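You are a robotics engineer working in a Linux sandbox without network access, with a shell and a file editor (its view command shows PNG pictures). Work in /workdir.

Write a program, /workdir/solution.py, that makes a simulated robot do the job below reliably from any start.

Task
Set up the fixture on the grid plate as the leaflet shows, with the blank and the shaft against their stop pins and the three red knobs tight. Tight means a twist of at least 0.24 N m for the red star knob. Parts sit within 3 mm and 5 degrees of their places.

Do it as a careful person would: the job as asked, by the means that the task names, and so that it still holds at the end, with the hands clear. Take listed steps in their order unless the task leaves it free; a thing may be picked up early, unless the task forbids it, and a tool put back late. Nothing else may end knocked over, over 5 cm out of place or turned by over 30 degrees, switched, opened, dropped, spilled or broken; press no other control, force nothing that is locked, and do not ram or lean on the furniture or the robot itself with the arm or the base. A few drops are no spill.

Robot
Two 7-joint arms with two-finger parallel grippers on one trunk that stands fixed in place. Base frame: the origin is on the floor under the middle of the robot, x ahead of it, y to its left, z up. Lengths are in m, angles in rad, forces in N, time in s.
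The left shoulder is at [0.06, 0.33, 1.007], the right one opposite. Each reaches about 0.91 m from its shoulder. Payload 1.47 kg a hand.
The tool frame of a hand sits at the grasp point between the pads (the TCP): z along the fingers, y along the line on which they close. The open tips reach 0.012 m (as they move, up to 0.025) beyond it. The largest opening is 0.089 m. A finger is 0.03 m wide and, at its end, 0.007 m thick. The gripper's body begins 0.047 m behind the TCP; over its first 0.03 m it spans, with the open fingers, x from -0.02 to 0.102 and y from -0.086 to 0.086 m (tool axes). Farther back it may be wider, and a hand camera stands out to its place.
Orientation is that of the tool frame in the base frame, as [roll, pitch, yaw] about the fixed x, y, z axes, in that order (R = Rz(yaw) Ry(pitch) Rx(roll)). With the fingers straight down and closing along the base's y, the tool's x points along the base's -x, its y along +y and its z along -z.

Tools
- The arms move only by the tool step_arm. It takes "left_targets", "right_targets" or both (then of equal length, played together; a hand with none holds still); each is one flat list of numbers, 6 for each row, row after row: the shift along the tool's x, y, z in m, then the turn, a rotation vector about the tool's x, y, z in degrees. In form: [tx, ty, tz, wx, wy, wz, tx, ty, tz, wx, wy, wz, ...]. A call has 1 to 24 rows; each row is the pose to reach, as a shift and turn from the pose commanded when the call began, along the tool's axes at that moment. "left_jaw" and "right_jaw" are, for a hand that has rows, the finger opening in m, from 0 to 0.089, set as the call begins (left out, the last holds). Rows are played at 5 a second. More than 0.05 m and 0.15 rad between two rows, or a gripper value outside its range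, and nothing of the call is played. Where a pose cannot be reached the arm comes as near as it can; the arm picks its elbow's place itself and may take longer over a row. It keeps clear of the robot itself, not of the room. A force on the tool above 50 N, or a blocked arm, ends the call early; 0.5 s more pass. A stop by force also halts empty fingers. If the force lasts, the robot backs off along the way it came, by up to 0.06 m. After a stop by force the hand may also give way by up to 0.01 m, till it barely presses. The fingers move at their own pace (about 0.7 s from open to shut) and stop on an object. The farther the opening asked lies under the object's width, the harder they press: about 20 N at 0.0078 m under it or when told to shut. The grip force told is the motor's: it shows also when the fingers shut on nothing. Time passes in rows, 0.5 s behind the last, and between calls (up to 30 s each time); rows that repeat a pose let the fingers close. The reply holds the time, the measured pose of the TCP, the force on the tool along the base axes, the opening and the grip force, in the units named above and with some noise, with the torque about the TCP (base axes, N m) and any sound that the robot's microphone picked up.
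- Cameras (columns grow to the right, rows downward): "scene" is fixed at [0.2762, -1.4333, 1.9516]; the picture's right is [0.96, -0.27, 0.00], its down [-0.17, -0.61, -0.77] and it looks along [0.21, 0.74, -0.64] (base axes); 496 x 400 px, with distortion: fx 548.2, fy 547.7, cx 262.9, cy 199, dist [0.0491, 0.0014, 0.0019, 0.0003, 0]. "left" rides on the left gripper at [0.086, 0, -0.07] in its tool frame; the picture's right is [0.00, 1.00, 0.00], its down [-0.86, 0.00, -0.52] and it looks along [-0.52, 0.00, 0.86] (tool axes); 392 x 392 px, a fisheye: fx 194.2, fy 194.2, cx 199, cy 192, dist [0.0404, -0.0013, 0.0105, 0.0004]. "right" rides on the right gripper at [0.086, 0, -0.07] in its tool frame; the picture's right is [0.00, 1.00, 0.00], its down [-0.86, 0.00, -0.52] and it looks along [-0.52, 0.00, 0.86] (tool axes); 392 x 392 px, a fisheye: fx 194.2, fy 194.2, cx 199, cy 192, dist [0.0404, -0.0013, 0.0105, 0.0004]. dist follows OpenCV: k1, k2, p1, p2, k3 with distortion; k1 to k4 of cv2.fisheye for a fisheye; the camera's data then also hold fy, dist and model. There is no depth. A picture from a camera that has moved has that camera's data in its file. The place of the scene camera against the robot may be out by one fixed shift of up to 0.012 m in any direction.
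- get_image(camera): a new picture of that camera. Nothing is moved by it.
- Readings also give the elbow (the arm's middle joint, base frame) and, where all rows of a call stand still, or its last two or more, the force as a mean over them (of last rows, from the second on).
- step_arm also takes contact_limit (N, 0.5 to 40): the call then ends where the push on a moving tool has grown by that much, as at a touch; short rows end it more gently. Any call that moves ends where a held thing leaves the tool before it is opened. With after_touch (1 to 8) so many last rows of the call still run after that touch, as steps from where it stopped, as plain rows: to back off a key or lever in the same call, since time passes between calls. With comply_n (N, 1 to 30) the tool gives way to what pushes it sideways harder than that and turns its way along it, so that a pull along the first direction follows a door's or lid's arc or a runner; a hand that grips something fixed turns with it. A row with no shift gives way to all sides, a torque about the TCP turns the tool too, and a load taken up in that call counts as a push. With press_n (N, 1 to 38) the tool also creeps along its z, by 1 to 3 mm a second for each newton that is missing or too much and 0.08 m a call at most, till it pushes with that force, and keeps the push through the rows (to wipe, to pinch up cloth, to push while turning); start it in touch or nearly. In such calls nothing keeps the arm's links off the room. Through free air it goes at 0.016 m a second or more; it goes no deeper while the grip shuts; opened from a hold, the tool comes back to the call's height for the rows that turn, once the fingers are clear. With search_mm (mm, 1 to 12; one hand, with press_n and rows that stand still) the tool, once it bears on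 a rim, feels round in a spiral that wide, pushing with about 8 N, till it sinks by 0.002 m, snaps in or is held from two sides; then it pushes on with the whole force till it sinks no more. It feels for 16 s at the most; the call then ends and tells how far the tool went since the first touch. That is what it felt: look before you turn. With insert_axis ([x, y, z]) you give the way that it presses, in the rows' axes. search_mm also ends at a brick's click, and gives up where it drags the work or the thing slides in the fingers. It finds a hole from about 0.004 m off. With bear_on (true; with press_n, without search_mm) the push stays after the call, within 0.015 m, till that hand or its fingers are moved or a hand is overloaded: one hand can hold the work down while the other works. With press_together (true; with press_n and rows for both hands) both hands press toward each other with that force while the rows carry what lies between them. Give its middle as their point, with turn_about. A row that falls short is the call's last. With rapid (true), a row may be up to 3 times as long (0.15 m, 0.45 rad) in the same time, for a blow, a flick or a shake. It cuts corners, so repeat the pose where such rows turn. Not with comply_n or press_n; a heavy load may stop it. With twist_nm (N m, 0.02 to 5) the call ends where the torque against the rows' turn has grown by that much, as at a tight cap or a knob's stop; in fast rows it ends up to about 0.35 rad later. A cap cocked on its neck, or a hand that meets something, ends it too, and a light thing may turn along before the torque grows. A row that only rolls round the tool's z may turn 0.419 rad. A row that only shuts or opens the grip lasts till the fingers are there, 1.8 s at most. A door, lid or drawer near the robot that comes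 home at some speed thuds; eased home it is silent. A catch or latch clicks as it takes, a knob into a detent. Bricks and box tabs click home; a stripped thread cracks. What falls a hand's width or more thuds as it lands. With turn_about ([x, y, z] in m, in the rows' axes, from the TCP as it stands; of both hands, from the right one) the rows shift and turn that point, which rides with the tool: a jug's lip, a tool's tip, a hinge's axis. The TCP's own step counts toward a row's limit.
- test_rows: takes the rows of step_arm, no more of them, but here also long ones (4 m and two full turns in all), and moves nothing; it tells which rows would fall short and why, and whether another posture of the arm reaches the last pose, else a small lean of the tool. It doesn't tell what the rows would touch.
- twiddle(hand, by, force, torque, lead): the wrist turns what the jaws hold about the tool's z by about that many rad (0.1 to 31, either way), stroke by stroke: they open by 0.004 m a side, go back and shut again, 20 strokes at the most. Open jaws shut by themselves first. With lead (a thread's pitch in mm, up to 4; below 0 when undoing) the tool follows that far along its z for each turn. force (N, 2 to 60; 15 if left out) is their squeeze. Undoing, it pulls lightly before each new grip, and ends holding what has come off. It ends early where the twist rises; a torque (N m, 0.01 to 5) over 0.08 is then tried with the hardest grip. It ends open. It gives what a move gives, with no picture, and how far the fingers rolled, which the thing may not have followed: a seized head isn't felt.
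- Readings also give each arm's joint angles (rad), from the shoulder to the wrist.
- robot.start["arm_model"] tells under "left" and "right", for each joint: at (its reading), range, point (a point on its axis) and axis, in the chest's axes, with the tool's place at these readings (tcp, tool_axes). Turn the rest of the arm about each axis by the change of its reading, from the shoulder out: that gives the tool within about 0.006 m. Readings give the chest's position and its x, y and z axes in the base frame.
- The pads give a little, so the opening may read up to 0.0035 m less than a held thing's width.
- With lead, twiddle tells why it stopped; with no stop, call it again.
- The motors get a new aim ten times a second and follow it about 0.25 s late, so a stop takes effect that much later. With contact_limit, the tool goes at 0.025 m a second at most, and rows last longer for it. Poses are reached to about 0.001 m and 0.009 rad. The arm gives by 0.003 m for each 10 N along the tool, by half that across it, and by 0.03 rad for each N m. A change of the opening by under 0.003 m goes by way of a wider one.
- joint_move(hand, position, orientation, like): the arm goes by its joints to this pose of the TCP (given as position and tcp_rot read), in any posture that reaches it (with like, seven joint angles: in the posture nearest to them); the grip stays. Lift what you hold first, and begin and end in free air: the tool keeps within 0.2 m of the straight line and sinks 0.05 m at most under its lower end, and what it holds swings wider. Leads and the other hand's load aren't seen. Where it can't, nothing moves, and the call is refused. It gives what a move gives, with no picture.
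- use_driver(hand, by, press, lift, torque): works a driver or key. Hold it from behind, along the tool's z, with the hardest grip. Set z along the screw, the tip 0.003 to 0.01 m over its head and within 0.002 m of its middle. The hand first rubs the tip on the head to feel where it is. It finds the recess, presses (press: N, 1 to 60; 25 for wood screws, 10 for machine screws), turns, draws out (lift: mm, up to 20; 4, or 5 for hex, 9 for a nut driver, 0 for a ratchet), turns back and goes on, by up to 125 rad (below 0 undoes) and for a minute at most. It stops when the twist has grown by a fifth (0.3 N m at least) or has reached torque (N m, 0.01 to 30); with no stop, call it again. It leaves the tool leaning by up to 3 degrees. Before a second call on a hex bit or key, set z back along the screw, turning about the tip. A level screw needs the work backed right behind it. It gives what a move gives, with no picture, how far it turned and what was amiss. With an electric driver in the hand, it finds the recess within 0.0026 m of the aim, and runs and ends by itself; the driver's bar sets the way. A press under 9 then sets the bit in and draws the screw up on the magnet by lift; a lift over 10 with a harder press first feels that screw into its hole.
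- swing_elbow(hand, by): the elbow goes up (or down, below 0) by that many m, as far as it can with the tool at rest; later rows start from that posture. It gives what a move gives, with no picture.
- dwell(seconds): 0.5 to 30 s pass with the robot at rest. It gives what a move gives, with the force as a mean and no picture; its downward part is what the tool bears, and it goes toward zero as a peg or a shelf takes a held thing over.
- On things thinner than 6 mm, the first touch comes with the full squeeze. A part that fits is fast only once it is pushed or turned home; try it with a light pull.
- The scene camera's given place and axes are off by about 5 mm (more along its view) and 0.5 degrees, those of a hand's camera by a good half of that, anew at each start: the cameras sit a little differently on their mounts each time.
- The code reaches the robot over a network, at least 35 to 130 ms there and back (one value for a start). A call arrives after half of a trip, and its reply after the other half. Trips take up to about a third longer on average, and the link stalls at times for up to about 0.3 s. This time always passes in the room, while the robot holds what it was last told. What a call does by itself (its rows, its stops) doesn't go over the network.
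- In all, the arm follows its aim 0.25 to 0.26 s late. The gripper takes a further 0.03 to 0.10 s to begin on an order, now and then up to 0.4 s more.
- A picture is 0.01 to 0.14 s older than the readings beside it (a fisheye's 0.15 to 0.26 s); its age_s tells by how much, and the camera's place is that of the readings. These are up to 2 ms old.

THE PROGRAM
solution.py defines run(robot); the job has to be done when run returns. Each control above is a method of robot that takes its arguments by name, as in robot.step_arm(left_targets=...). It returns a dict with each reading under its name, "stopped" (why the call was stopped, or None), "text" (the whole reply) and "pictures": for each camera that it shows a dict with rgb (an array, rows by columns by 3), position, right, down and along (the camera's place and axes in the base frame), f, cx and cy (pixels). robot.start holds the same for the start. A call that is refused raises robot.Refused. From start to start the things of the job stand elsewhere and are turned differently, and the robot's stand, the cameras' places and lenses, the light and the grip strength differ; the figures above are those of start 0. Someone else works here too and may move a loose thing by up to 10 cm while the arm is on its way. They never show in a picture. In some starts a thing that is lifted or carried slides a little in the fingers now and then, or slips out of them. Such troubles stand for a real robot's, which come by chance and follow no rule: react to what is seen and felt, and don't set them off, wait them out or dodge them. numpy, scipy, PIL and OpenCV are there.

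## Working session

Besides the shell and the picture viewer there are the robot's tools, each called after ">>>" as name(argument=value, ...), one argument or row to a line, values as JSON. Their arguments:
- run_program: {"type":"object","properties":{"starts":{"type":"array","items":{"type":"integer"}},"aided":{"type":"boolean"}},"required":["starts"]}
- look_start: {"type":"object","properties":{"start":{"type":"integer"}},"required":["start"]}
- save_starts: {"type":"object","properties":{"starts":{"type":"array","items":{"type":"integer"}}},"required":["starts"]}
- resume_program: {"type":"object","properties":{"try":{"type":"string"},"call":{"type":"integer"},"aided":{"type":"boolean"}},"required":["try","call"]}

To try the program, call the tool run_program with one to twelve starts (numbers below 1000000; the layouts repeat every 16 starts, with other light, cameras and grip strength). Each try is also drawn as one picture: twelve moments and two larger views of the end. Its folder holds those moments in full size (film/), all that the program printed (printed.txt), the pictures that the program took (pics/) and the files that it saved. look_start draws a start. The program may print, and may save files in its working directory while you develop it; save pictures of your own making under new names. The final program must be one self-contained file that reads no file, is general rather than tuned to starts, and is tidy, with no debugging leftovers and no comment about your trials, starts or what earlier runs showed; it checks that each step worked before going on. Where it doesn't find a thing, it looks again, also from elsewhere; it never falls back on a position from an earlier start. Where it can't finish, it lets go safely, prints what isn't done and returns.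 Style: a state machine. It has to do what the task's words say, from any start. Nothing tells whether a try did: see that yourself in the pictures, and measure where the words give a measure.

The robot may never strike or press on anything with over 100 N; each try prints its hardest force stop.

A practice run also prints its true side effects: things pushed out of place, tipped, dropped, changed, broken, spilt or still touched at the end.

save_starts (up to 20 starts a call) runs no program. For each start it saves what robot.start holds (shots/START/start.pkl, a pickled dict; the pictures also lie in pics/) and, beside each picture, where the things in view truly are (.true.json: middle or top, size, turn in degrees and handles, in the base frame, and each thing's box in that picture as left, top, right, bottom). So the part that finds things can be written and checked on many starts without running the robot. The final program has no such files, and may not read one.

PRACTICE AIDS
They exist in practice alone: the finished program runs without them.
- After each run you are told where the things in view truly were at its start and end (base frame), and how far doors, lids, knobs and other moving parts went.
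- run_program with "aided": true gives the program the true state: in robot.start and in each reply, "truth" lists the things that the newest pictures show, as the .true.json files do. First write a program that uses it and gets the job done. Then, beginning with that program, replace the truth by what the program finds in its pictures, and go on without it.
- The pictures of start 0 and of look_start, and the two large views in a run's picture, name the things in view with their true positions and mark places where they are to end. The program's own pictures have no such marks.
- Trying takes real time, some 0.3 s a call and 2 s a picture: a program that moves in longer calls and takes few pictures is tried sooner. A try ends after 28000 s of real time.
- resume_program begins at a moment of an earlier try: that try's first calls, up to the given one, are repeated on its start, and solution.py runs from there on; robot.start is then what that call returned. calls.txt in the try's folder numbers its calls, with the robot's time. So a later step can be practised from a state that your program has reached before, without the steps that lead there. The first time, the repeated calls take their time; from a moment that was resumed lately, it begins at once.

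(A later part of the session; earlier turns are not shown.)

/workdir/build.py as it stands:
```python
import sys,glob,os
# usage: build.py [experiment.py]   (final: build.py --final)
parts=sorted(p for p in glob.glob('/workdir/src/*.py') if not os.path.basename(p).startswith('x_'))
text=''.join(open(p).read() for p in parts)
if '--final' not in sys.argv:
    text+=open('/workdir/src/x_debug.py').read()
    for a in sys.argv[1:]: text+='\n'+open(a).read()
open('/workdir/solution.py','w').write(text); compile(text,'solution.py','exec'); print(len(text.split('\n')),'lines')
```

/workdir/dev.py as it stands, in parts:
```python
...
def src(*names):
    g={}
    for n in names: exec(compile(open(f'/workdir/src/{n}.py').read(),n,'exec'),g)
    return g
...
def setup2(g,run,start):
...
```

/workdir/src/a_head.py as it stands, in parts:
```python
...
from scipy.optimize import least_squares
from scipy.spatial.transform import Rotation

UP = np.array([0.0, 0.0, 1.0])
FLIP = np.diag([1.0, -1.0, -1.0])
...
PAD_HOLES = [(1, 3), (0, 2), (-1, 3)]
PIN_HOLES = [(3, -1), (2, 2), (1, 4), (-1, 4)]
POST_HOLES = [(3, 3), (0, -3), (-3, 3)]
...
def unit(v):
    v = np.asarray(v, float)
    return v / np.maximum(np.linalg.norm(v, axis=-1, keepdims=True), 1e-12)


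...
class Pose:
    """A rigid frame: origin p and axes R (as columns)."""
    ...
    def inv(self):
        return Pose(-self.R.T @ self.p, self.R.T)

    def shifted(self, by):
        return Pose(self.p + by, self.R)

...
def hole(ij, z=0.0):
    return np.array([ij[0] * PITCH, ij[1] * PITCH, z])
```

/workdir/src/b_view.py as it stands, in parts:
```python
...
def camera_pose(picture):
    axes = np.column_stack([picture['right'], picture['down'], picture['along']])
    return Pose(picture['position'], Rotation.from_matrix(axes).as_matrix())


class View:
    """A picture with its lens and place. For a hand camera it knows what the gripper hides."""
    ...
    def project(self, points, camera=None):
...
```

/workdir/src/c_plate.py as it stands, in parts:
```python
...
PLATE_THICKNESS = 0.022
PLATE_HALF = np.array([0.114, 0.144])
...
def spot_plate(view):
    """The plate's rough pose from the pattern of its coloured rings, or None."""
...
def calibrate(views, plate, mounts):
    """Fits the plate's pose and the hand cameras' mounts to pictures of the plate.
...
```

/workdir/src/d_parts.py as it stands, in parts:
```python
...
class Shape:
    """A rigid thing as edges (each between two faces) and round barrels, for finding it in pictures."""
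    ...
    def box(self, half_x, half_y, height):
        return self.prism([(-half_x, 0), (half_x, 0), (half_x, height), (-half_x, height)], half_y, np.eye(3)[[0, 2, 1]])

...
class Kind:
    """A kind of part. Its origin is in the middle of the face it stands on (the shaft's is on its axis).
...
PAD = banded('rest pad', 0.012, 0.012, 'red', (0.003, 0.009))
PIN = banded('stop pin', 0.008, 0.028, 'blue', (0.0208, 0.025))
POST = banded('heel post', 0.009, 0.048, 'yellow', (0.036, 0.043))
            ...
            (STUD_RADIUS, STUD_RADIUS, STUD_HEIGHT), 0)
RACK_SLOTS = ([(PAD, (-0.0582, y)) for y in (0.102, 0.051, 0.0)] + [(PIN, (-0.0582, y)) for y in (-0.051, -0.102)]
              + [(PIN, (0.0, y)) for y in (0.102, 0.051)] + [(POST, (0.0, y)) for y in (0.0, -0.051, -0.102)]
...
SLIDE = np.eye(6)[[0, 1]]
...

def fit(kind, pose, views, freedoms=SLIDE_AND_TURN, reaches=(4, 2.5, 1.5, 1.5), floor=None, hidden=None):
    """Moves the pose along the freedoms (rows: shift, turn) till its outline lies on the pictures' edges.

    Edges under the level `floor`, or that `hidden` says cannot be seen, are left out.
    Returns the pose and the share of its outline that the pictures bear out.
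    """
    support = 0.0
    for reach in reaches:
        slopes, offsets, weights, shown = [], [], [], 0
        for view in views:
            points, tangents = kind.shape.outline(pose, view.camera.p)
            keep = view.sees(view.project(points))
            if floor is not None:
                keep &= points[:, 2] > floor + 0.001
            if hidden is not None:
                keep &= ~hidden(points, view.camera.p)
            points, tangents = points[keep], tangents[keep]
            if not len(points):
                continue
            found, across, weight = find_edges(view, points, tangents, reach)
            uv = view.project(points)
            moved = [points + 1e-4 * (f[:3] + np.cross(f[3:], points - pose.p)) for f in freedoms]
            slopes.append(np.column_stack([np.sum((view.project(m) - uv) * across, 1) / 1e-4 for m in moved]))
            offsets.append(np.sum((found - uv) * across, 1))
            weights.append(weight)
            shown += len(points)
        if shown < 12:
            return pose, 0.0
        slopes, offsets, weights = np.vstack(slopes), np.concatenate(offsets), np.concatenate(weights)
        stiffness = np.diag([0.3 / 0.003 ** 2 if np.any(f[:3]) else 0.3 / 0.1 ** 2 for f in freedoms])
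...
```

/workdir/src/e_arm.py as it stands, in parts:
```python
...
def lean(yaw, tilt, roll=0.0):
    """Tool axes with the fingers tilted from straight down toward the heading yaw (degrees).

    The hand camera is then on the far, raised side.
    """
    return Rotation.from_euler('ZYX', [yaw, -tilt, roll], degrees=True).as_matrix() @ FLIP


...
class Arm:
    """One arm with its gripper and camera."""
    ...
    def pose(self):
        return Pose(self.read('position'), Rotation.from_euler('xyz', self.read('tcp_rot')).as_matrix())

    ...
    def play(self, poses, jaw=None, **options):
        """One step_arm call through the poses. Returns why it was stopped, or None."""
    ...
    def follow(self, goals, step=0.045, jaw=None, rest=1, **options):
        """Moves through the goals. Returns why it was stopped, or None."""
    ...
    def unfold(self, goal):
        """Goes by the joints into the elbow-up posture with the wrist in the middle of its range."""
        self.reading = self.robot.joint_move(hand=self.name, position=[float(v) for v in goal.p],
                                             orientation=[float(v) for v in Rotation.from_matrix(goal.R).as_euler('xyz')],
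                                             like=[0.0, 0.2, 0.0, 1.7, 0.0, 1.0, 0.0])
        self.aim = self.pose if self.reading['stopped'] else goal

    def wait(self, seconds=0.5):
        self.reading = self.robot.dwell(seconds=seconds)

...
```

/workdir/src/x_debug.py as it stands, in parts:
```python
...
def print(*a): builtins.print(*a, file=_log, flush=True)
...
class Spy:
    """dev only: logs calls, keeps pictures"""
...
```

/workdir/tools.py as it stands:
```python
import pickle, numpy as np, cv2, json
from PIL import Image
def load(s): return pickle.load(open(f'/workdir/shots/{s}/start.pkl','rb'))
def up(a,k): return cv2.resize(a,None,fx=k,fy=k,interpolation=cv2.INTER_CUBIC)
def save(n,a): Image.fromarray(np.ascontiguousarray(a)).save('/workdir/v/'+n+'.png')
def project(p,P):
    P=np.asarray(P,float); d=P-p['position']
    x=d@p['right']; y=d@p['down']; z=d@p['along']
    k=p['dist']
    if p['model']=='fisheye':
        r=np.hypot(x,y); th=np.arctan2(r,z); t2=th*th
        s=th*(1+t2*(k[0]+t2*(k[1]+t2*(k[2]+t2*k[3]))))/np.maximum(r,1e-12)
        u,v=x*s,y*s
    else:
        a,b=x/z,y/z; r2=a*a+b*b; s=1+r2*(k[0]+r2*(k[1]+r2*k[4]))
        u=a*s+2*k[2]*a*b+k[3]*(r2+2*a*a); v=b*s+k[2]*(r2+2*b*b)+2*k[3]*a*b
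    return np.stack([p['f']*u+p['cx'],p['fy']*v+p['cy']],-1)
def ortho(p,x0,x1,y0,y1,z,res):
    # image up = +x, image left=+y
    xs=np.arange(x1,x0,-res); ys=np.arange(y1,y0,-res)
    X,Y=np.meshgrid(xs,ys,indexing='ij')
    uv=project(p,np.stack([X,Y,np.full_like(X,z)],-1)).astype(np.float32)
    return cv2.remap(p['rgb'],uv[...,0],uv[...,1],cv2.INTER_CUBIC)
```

View /workdir/v/a.png

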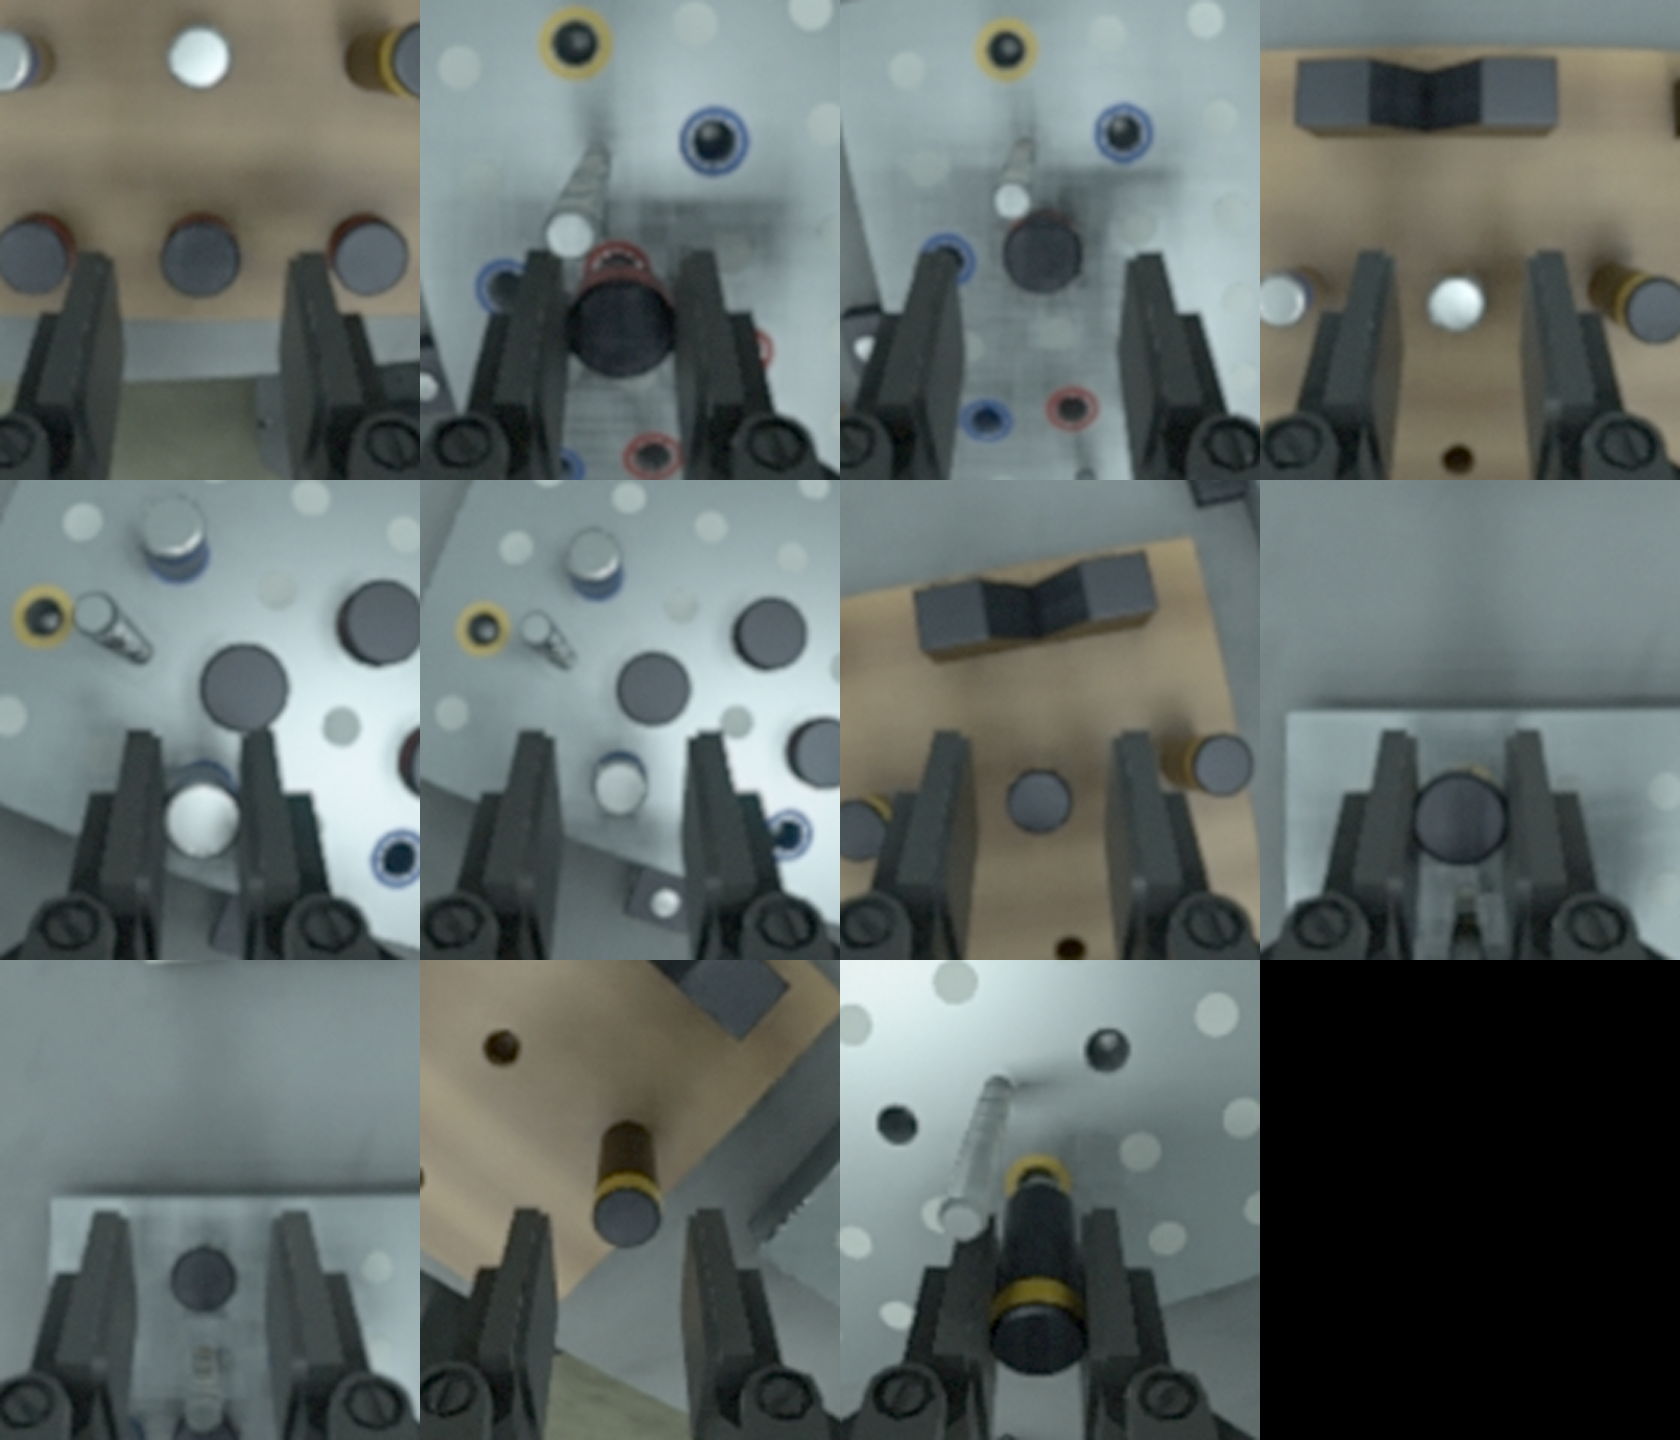

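```bash
cd /workdir && grep -B1 -A3 "search_mm" runs/008_start0/log.txt | grep '^  #' | cut -c1-230 | sed 's/stopped in row.*//' | head -12; cat > e3.py <<'E'
def run(robot):
    robot=Spy(robot); a=Arm(robot,'right')
    g=Pose([0.62,-0.40,0.95],lean(0,25)); a.unfold(g)
    def err(goal): return np.r_[(a.pose.p-goal.p)*1000,Rotation.from_matrix(a.pose.R@goal.R.T).as_rotvec(degrees=True)]
    print('E unfold',err(g))
    for name,d,opt in (('30mm',0.03,{}),('5mm',0.005,{}),('1mm',0.001,{}),('0.2mm',0.0002,{}),('contact',0.02,dict(contact_limit=4))):
        for k in range(6):
            goal=g.shifted(-d*UP*((k+1)%2)); a.follow([goal],rest=3,step=0.01,**opt); print('E',name,np.round(err(goal),2))
    for k in range(3):
        a.play([a.aim]*2); print('E still',np.round(err(g),2))
    for k in range(3):
        a.play([a.aim]*1,jaw=0.03+0.01*k); print('E jaw',np.round(err(g),2))
    for k in range(3):
        a.play([g.shifted(-0.03*UP)]); a.wait(); print('E one row',np.round(err(g.shifted(-0.03*UP)),2)); a.play([g]); print('E one row no wait',np.round(err(g),2))
    for k in range(3):
        a.play([g.shifted(-0.03*UP),g,g,g]); print('E there and back',np.round(err(g),2))
E
python3 build.py e3.py
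```

```text
  #93 167.6 step r n3 [0.8059, -0.1114, 0.7972] [20.0, 25.6, -0.0] F[0.1, 0.5, 1.0] T[-0.01, 0.01, -0.01] o0.0161 g20.0 q4=1.152 {'press_n': 10, 'search_mm': 4, 'insert_axis': [-0.4196, 0.0051, 0.9077]} 
  #94 168.8 step r n2 [0.8065, -0.1113, 0.7966] [20.0, 25.6, -0.0] F[0.3, -0.4, -0.3] T[0.04, -0.01, 0.04] o0.0262 g0.0 q4=1.148 {'right_jaw': 0.026}  
  #95 170.3 step r n5 [0.806, -0.1114, 0.8478] [20.0, 25.6, -0.0] F[-0.2, 0.6, -0.3] T[0.02, 0.0, 0.04] o0.0262 g0.1 q4=1.15   
  #129 231.1 step l n3 [0.7472, 0.0492, 0.7977] [-69.6, 36.2, -0.5] F[0.8, 0.1, 0.8] T[-0.06, -0.02, 0.03] o0.0159 g19.9 q4=1.241 {'press_n': 10, 'search_mm': 4, 'insert_axis': [-0.5827, 0.0045, 0.8127]} 
  #130 232.2 step l n2 [0.7471, 0.0492, 0.7976] [-69.6, 36.2, -0.5] F[-0.1, -0.2, 0.4] T[-0.02, -0.01, -0.03] o0.026 g0.0 q4=1.241 {'left_jaw': 0.026}  
  #131 233.8 step l n5 [0.7467, 0.048, 0.8482] [-69.6, 36.2, -0.5] F[-0.3, -0.9, -0.7] T[-0.01, -0.02, -0.01] o0.026 g0.1 q4=1.251   
  #147 265.0 step l n3 [0.6869, 0.0504, 0.7974] [-69.6, 36.0, -0.7] F[-0.2, -0.8, 0.2] T[0.02, -0.01, -0.02] o0.0161 g19.9 q4=1.574 {'press_n': 10, 'search_mm': 4, 'insert_axis': [-0.5778, -0.007, 0.8162]} 
  #148 266.2 step l n2 [0.6869, 0.0504, 0.7973] [-69.6, 36.0, -0.7] F[-0.6, 0.0, 0.9] T[0.0, 0.02, 0.0] o0.0258 g0.1 q4=1.574 {'left_jaw': 0.026}  
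  #149 267.7 step l n5 [0.6865, 0.0494, 0.8473] [-69.6, 36.1, -0.7] F[0.6, -0.5, -0.4] T[-0.01, 0.01, -0.01] o0.0258 g0.2 q4=1.587   
  #183 340.0 step r n3 [0.7188, -0.1723, 0.8052] [69.1, 8.2, -0.4] F[0.1, -0.5, 8.5] T[0.01, 0.06, -0.01] o0.0174 g20.2 q4=1.3 {'press_n': 10, 'search_mm': 4, 'insert_axis': [-0.1356, -0.0016, 0.9908]}  ['the right tool went since
  #184 341.6 step r n2 [0.7188, -0.1723, 0.8052] [69.1, 8.2, -0.4] F[-0.1, -0.4, -0.3] T[0.01, 0.04, -0.01] o0.0281 g0.1 q4=1.302 {'right_jaw': 0.028}  
  #185 343.2 step r n5 [0.7184, -0.1729, 0.8483] [69.5, 8.1, 0.1] F[-0.5, -0.1, 0.3] T[-0.01, 0.01, 0.01] o0.0281 g0.1 q4=1.262   
799 lines
```

>>> run_program(
  starts=[0],
)

```text
start 0: the program ran to its end; ended at 71 s after 49 calls; force stops 0; side effects: none; picture: runs/009_start0/film.png
truly, at the start (base frame, m): red-banded rest pad middle [0.566, 0.334, 0.76], turned -94.0 degrees; red-banded rest pad middle [0.563, 0.283, 0.76], turned -94.0 degrees; red-banded rest pad middle [0.559, 0.232, 0.76], turned -94.0 degrees; blue-banded stop pin middle [0.556, 0.181, 0.768], turned -94.0 degrees; blue-banded stop pin middle [0.553, 0.13, 0.768], turned -94.0 degrees; blue-banded stop pin middle [0.624, 0.33, 0.768], turned -94.0 degrees; blue-banded stop pin middle [0.621, 0.279, 0.768], turned -94.0 degrees; yellow-banded heel post middle [0.617, 0.228, 0.778], turned -94.0 degrees; yellow-banded heel post middle [0.614, 0.177, 0.778], turned -94.0 degrees; yellow-banded heel post middle [0.611, 0.126, 0.778], turned -94.0 degrees; black vee block middle [0.681, 0.284, 0.768], turned -94.0 degrees; black vee block middle [0.673, 0.164, 0.768], turned -94.0 degrees; square aluminium blank middle [0.86, -0.346, 0.758], turned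 -105.0 degrees; turned aluminium shaft middle [0.815, -0.484, 0.763], turned -65.0 degrees; steel strap clamp middle [0.59, -0.328, 0.746], turned -96.0 degrees; steel strap clamp middle [0.558, -0.233, 0.746], turned -72.0 degrees
truly, at the end (base frame, m): red-banded rest pad middle [0.566, 0.334, 0.76], turned -94.0 degrees; red-banded rest pad middle [0.563, 0.283, 0.76], turned -94.0 degrees; red-banded rest pad middle [0.559, 0.232, 0.76], turned -94.0 degrees; blue-banded stop pin middle [0.556, 0.181, 0.768], turned -94.0 degrees; blue-banded stop pin middle [0.553, 0.13, 0.768], turned -94.0 degrees; blue-banded stop pin middle [0.624, 0.33, 0.768], turned -94.0 degrees; blue-banded stop pin middle [0.621, 0.279, 0.768], turned -94.0 degrees; yellow-banded heel post middle [0.617, 0.228, 0.778], turned -94.0 degrees; yellow-banded heel post middle [0.614, 0.177, 0.778], turned -94.0 degrees; yellow-banded heel post middle [0.611, 0.126, 0.778], turned -94.0 degrees; black vee block middle [0.681, 0.284, 0.768], turned -94.0 degrees; black vee block middle [0.673, 0.164, 0.768], turned -94.0 degrees; square aluminium blank middle [0.86, -0.346, 0.758], turned -105.0 degrees; turned aluminium shaft middle [0.815, -0.484, 0.763], turned -65.0 degrees; steel strap clamp middle [0.59, -0.328, 0.746], turned -96.0 degrees; steel strap clamp middle [0.558, -0.233, 0.746], turned -72.0 degrees
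```

```bash
cd /workdir && grep '^E' runs/009_start0/log.txt
```

```text
E unfold [-0.2     0.3     0.      0.0212  0.019  -0.1047]
E 30mm [ 0.1  -0.7  -0.3   0.03  0.02  0.01]
E 30mm [ 0.   -0.1   0.    0.03  0.02  0.01]
E 30mm [ 0.1  -0.3   0.1   0.03  0.02  0.01]
E 30mm [ 0.1  -0.4   0.3   0.03  0.02  0.01]
E 30mm [ 0.    0.   -0.2   0.03  0.02  0.01]
E 30mm [-0.2   0.    0.3   0.03  0.02  0.01]
E 5mm [-0.1  -0.4  -0.1   0.03  0.02  0.01]
E 5mm [-0.2  -0.1  -0.1   0.03  0.02  0.01]
E 5mm [ 0.   -0.4   0.3   0.03  0.02  0.01]
E 5mm [-0.5  -0.4  -0.1   0.03  0.02  0.01]
E 5mm [-0.2  -0.4  -0.3   0.03  0.02  0.01]
E 5mm [-0.4  -0.3  -0.1   0.03  0.02  0.01]
E 1mm [ 0.1   0.6  -0.3   0.03  0.02  0.01]
E 1mm [ 0.    0.7  -0.2   0.03  0.02  0.01]
E 1mm [ 0.    0.5  -0.4   0.03  0.02  0.01]
E 1mm [ 0.2   0.5  -0.3   0.03  0.02  0.01]
E 1mm [ 0.3   0.5  -0.2   0.03  0.02  0.01]
E 1mm [ 0.2   0.3  -0.1   0.03  0.02  0.01]
E 0.2mm [0.2  0.3  0.1  0.03 0.02 0.01]
E 0.2mm [ 0.2   0.3  -0.1   0.03  0.02  0.01]
E 0.2mm [0.2  0.3  0.1  0.03 0.02 0.01]
E 0.2mm [ 0.2   0.3  -0.1   0.03  0.02  0.01]
E 0.2mm [0.2  0.3  0.1  0.03 0.02 0.01]
E 0.2mm [ 0.2   0.3  -0.1   0.03  0.02  0.01]
E contact [-0.7  -0.4   0.2   0.03  0.02  0.01]
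E contact [-0.1   0.1  -0.1   0.03  0.02  0.01]
E contact [-0.8  -0.5  -0.1   0.03  0.02  0.01]
E contact [-0.2  -0.1   0.2   0.03  0.02  0.01]
E contact [-0.2   0.1   0.5   0.03  0.02  0.01]
E contact [ 0.1  -0.1  -0.2   0.03  0.02  0.01]
E still [ 0.1   0.   -0.2   0.03  0.02  0.01]
E still [ 0.1   0.   -0.2   0.03  0.02  0.01]
E still [ 0.1   0.   -0.2   0.03  0.02  0.01]
E jaw [ 0.    0.   -0.2   0.03  0.02  0.01]
E jaw [ 0.1  -0.1  -0.2   0.03  0.02  0.01]
E jaw [ 0.1   0.   -0.2   0.03  0.02  0.01]
E one row [-0.2   0.   -0.2  -0.03  0.02 -0.01]
E one row no wait [ 0.    0.1  -1.   -0.08  0.02 -0.04]
E one row [ 0.6   0.4  -0.1  -0.03  0.02 -0.01]
E one row no wait [-0.1   0.7  -0.2  -0.08  0.02  0.08]
E one row [-0.4   0.1  -0.5   0.02  0.02  0.01]
E one row no wait [-0.4   0.6  -0.8  -0.08 -0.1   0.08]
E there and back [-1.4   0.4  -0.1  -0.02 -0.1  -0.01]
E there and back [-0.1   0.1  -0.7  -0.02 -0.1  -0.01]
E there and back [-0.7  -0.6   0.2  -0.02 -0.1  -0.01]
```

```bash
cd /workdir
cat > src/e_arm.py <<'E'


# ---------------------------------------------------------------- the arms

class Trouble(Exception):
    """A step did not go as meant."""


def lean(yaw, tilt, roll=0.0):
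    """Tool axes with the fingers tilted from straight down toward the heading yaw (degrees).

    The hand camera is then on the far, raised side.
    """
    return Rotation.from_euler('ZYX', [yaw, -tilt, roll], degrees=True).as_matrix() @ FLIP


def lean_of(R):
    yaw, pitch, roll = Rotation.from_matrix(R @ FLIP).as_euler('ZYX', degrees=True)
    return np.array([yaw, -pitch, roll])


def angle_between(a, b):
    return np.degrees(Rotation.from_matrix(a.R @ b.R.T).magnitude())


def floats(values):
    return [float(v) for v in values]


class Arm:
    """One arm with its gripper and camera."""

    def __init__(self, robot, name):
        self.robot, self.name = robot, name
        self.side = 1 if name == 'left' else -1
        self.reading = robot.start
        self.shoulder = np.array(robot.start['chest position']) + robot.start['arm_model'][name]['point'][0]
        self.home = Pose(self.shoulder + [0.44, 0.17 * self.side, -0.01], lean(0, 20))
        self.given_mount = self.mount = None

    def read(self, what):
        return self.reading[f'{self.name}_{what}']

    @property
    def pose(self):
        return Pose(self.read('position'), Rotation.from_euler('xyz', self.read('tcp_rot')).as_matrix())

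    @property
    def opening(self):
        return self.read('opening')

    @property
    def force(self):
        return np.array(self.read('wrist_force'))

    @property
    def torque(self):
        return np.array(self.read('ft_torque'))

    def play(self, poses, jaw=None, **options):
        """One step_arm call through the poses. Returns why it was stopped, or None."""
        rows = [self.pose.inv() * pose for pose in poses]
        options[f'{self.name}_targets'] = floats(np.concatenate(
            [np.r_[row.p, Rotation.from_matrix(row.R).as_rotvec(degrees=True)] for row in rows]))
        if jaw is not None:
            options[f'{self.name}_jaw'] = float(np.clip(jaw, 0, 0.089))
        self.reading = self.robot.step_arm(**options)
        return self.reading['stopped']

    def path(self, goals, step):
        """Rows along straight lines through the goals, easing in and out of each."""
        poses, start = [], self.pose
        for goal in goals:
            a, b = lean_of(start.R), lean_of(goal.R)
            size = max(np.linalg.norm(goal.p - start.p) / step, np.abs(b - a).sum() / 8, 1e-6)
            shares = np.ones(int(np.ceil(size)) + (size > 1.5))
            if size > 1.5:
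                shares[[0, -1]] = 0.5
            poses += [Pose(start.p + t * (goal.p - start.p), lean(*(a + t * (b - a))))
                      for t in np.cumsum(shares) / shares.sum()]
            start = goal
        return poses

    def follow(self, goals, step=0.04, jaw=None, rest=2, **options):
        """Moves through the goals. Returns why it was stopped, or None."""
        poses = self.path(goals, step)
        poses += poses[-1:] * rest
        while len(poses) > 24:
            stopped = self.play(poses[:21] + poses[20:21], jaw, **options)
            if stopped or not self.is_at(poses[20], 0.008):
                return stopped or 'fell short'
            poses = poses[21:]
        return self.play(poses, jaw, **options)

    def is_at(self, goal, tolerance):
        return np.linalg.norm(self.pose.p - goal.p) < tolerance and angle_between(self.pose, goal) < 3

    def go(self, *goals, **options):
        """Moves through free air."""
        stopped = self.follow(goals, **options)
        if not stopped and not self.is_at(goals[-1], 0.003):
            stopped = self.follow(goals[-1:], **options)
        if stopped or not self.is_at(goals[-1], 0.004):
            raise Trouble(f'the {self.name} arm did not get through: {stopped or "out of reach"}')

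    def trim(self, goal):
        """Takes out the last fraction of a millimetre, by the tool's own readings."""
        for _ in range(3):
            error = np.linalg.norm(self.pose.p - goal.p)
            askew = angle_between(self.pose, goal) > 0.6
            if error < 0.0003 and not askew:
                break
            self.go(goal if askew else Pose(goal.p, self.pose.R))

    def feel(self, shift, limit, step=0.004):
        """Moves by the shift, or till the push has grown by the limit. True if it met something."""
        return bool(self.follow([self.pose.shifted(shift)], step, contact_limit=limit))

    def search(self, force, width):
        """Presses straight down and feels round for a hole."""
        return self.play([self.pose] * 3, press_n=force, search_mm=width, insert_axis=floats(self.pose.R.T @ -UP))

    def grip(self, opening):
        self.play([self.pose] * 2, jaw=opening)

    def unfold(self, goal):
        """Goes by the joints into the elbow-up posture with the wrist in the middle of its range."""
        self.reading = self.robot.joint_move(hand=self.name, position=floats(goal.p),
                                             orientation=floats(Rotation.from_matrix(goal.R).as_euler('xyz')),
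                                             like=[0.0, 0.2, 0.0, 1.7, 0.0, 1.0, 0.0])

    def wait(self, seconds=0.5):
        self.reading = self.robot.dwell(seconds=seconds)

    def look(self):
        """A picture from the hand's camera; the arm should have come to rest."""
        picture = self.robot.get_image(camera=self.name)['pictures'][self.name]
        if self.mount is None:
            self.given_mount = self.mount = self.pose.inv() * camera_pose(picture)
        return View(picture, camera_pose(picture) * self.given_mount.inv(), self.mount, self.opening)
E
python3 - <<'E'
p='/workdir/src/d_parts.py'; s=open(p).read()
s=s.replace("""            points, tangents = points[keep], tangents[keep]
            if not len(points):
                continue
            found,""","""            points, tangents = points[keep], tangents[keep]
            if not len(points):
                continue
            keep = distinct(view, points, tangents)
            points, tangents = points[keep], tangents[keep]
            found,""")
s=s.replace("""def fit(kind""",'''def distinct(view, points, tangents):
    """Which outline points a picture can tell apart: of edges that run together in it, the nearest."""
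    uv = view.project(points)
    along = unit(view.project(points + 2e-4 * tangents) - uv)
    depth = np.linalg.norm(points - view.camera.p, axis=1)
    together = (cdist(uv, uv) < 2.8) & (np.abs(along @ along.T) > 0.8)
    return ~np.any(together & (depth[:, None] - depth > 0.0025), 1)


def fit(kind''')
s=s.replace("RACK_SLOTS = (","""PLATE = Kind('plate', Shape().box(*PLATE_HALF, PLATE_THICKNESS), (*-PLATE_HALF, 0), (*PLATE_HALF, PLATE_THICKNESS), 180)
PLATE_CLAMP = Kind('plate clamp', Shape(), (-0.014, -0.014, 0), (0.014, 0.014, 0.030), 180)
BENCH = Kind('bench', Shape(), (-1, -1, -0.02), (1, 1, 0), 180)
RACK_SLOTS = (""",1)
open(p,'w').write(s)
p='/workdir/src/a_head.py'; s=open(p).read()
s=s.replace("from scipy.spatial.transform","from scipy.spatial.distance import cdist\nfrom scipy.spatial.transform")
open(p,'w').write(s)
p='/workdir/build.py'; s=open(p).read()
s=s.replace("if '--final' not in sys.argv:","if '--final' in sys.argv: text=''.join(l for l in text.splitlines(True) if not l.rstrip().endswith('#D'))\nelse:")
open(p,'w').write(s)
E
cat > t10.py <<'E'
from dev import *
g=src('a_head','b_view','c_plate','d_parts','e_arm'); globals().update(g)
np.set_printoptions(precision=2,suppress=True)
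P,nom,view=setup2(g,'008_start0',0)
V={'right':[view(i) for i in range(4)],'left':[view(i) for i in range(4,8)]}
plate,m,e=calibrate(V,spot_plate(V['right'][0]),nom)
jobs=[(PAD,h) for h in PAD_HOLES]+[(PIN,h) for h in PIN_HOLES]+[(POST,h) for h in POST_HOLES]
for k,(kind,ij) in enumerate(jobs[:8]):
    v=view(12+3*k,m)
    for kk,(kind2,ij2) in enumerate(jobs[:k+1]):
        place=plate*Pose(hole(ij2)); q,sup=fit(kind2,place,[v],SLIDE,floor=place.p[2])
        print(kind2.name[-3:],np.round((q.p-place.p)[:2]*1000,1),round(sup,2),end=' | ')
    print()
    for kk,(kind2,ij2) in enumerate(jobs[k+1:]):
        place=plate*Pose(hole(ij2)); q,sup=fit(kind2,place,[v],SLIDE,floor=place.p[2])
        print('   no',kind2.name[-3:],np.round((q.p-place.p)[:2]*1000,1),round(sup,2),end=' | ')
    print()
E
python3 t10.py
```

```text
pad [ 0.1 -0.7] 0.75 | 
   no pad [0. 0.] 0.0 |    no pad [-1.3  0.8] 0.37 |    no pin [-1.3  3.8] 0.23 |    no pin [ 1.  -0.4] 0.49 |    no pin [0. 0.] 0.0 |    no pin [ 3.2 -2.1] 0.25 |    no ost [1.4 1. ] 0.21 |    no ost [-2.9 -1.6] 0.25 |    no ost [0. 0.] 0.0 | 
pad [ 0.1 -0.4] 1.0 | pad [0.4 0.2] 0.73 | 
   no pad [ 0.7 -2.2] 0.45 |    no pin [0.7 2.2] 0.2 |    no pin [-1.   0.7] 0.28 |    no pin [-0.3 -2.3] 1.0 |    no pin [-3.2  0.1] 0.24 |    no ost [-1.9 -1.3] 0.14 |    no ost [0. 0.] 0.0 |    no ost [ 0.2 -0. ] 0.18 | 
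pad [-0.1 -0.9] 1.0 | pad [ 1.2 -0.2] 0.82 | pad [ 0.5 -0.2] 0.66 | 
   no pin [-2.1  3.1] 0.35 |    no pin [-0.1 -0.5] 0.43 |    no pin [ 2.  -1.6] 0.35 |    no pin [0. 0.] 0.0 |    no ost [-0.4  0.5] 0.1 |    no ost [1.4 4.8] 0.64 |    no ost [ 0.4 -0.8] 0.21 | 
pad [-0.3 -0.1] 0.61 | pad [-0.9  0.6] 0.71 | pad [0. 0.] 0.0 | pin [-0.1 -0.1] 0.7 | 
   no pin [1.6 1. ] 0.28 |    no pin [-1.4 -2.8] 0.38 |    no pin [0. 0.] 0.0 |    no ost [-0.9  1.4] 0.12 |    no ost [0. 0.] 0.0 |    no ost [0. 0.] 0.0 | 
pad [-0.  -0.7] 1.0 | pad [0. 0.] 0.0 | pad [ 0.4 -0.2] 0.57 | pin [0. 0.] 0.0 | pin [-0.9  0. ] 0.92 | 
   no pin [-2.4  1.4] 0.27 |    no pin [0.8 0.9] 0.19 |    no ost [ 3.5 -1.4] 0.28 |    no ost [0. 0.] 0.0 |    no ost [-0.2 -2.7] 0.28 | 
pad [-0.3 -0.3] 1.0 | pad [0.6 0.4] 0.98 | pad [1.2 0.3] 0.81 | pin [ 0.1 -0.4] 0.88 | pin [-0.  -0.8] 0.82 | pin [-1.7  0.4] 0.77 | 
   no pin [-2.7 -4.6] 0.36 |    no ost [-2.  -0.5] 0.25 |    no ost [-1.6  0.3] 0.3 |    no ost [0.  0.1] 0.22 | 
pad [-1.3  0.1] 0.9 | pad [-0.4  0.7] 1.0 | pad [-0.1  0.3] 1.0 | pin [ 0.4 -0.1] 0.76 | pin [ 0.1 -0.1] 0.89 | pin [-0.2  0.4] 0.97 | pin [-1.6  1. ] 0.72 | 
   no ost [-1.6 -2.1] 0.2 |    no ost [-3.6 -1.9] 0.27 |    no ost [0.8 0.7] 0.17 | 
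pad [ 0.2 -0.8] 0.68 | pad [0. 0.] 0.0 | pad [0. 0.] 0.0 | pin [ 0.2 -0.6] 0.79 | pin [0. 0.] 0.0 | pin [0. 0.] 0.0 | pin [0. 0.] 0.0 | ost [ 0.2 -0.4] 1.0 | 
   no ost [0. 0.] 0.0 |    no ost [0. 0.] 0.0 | 
```

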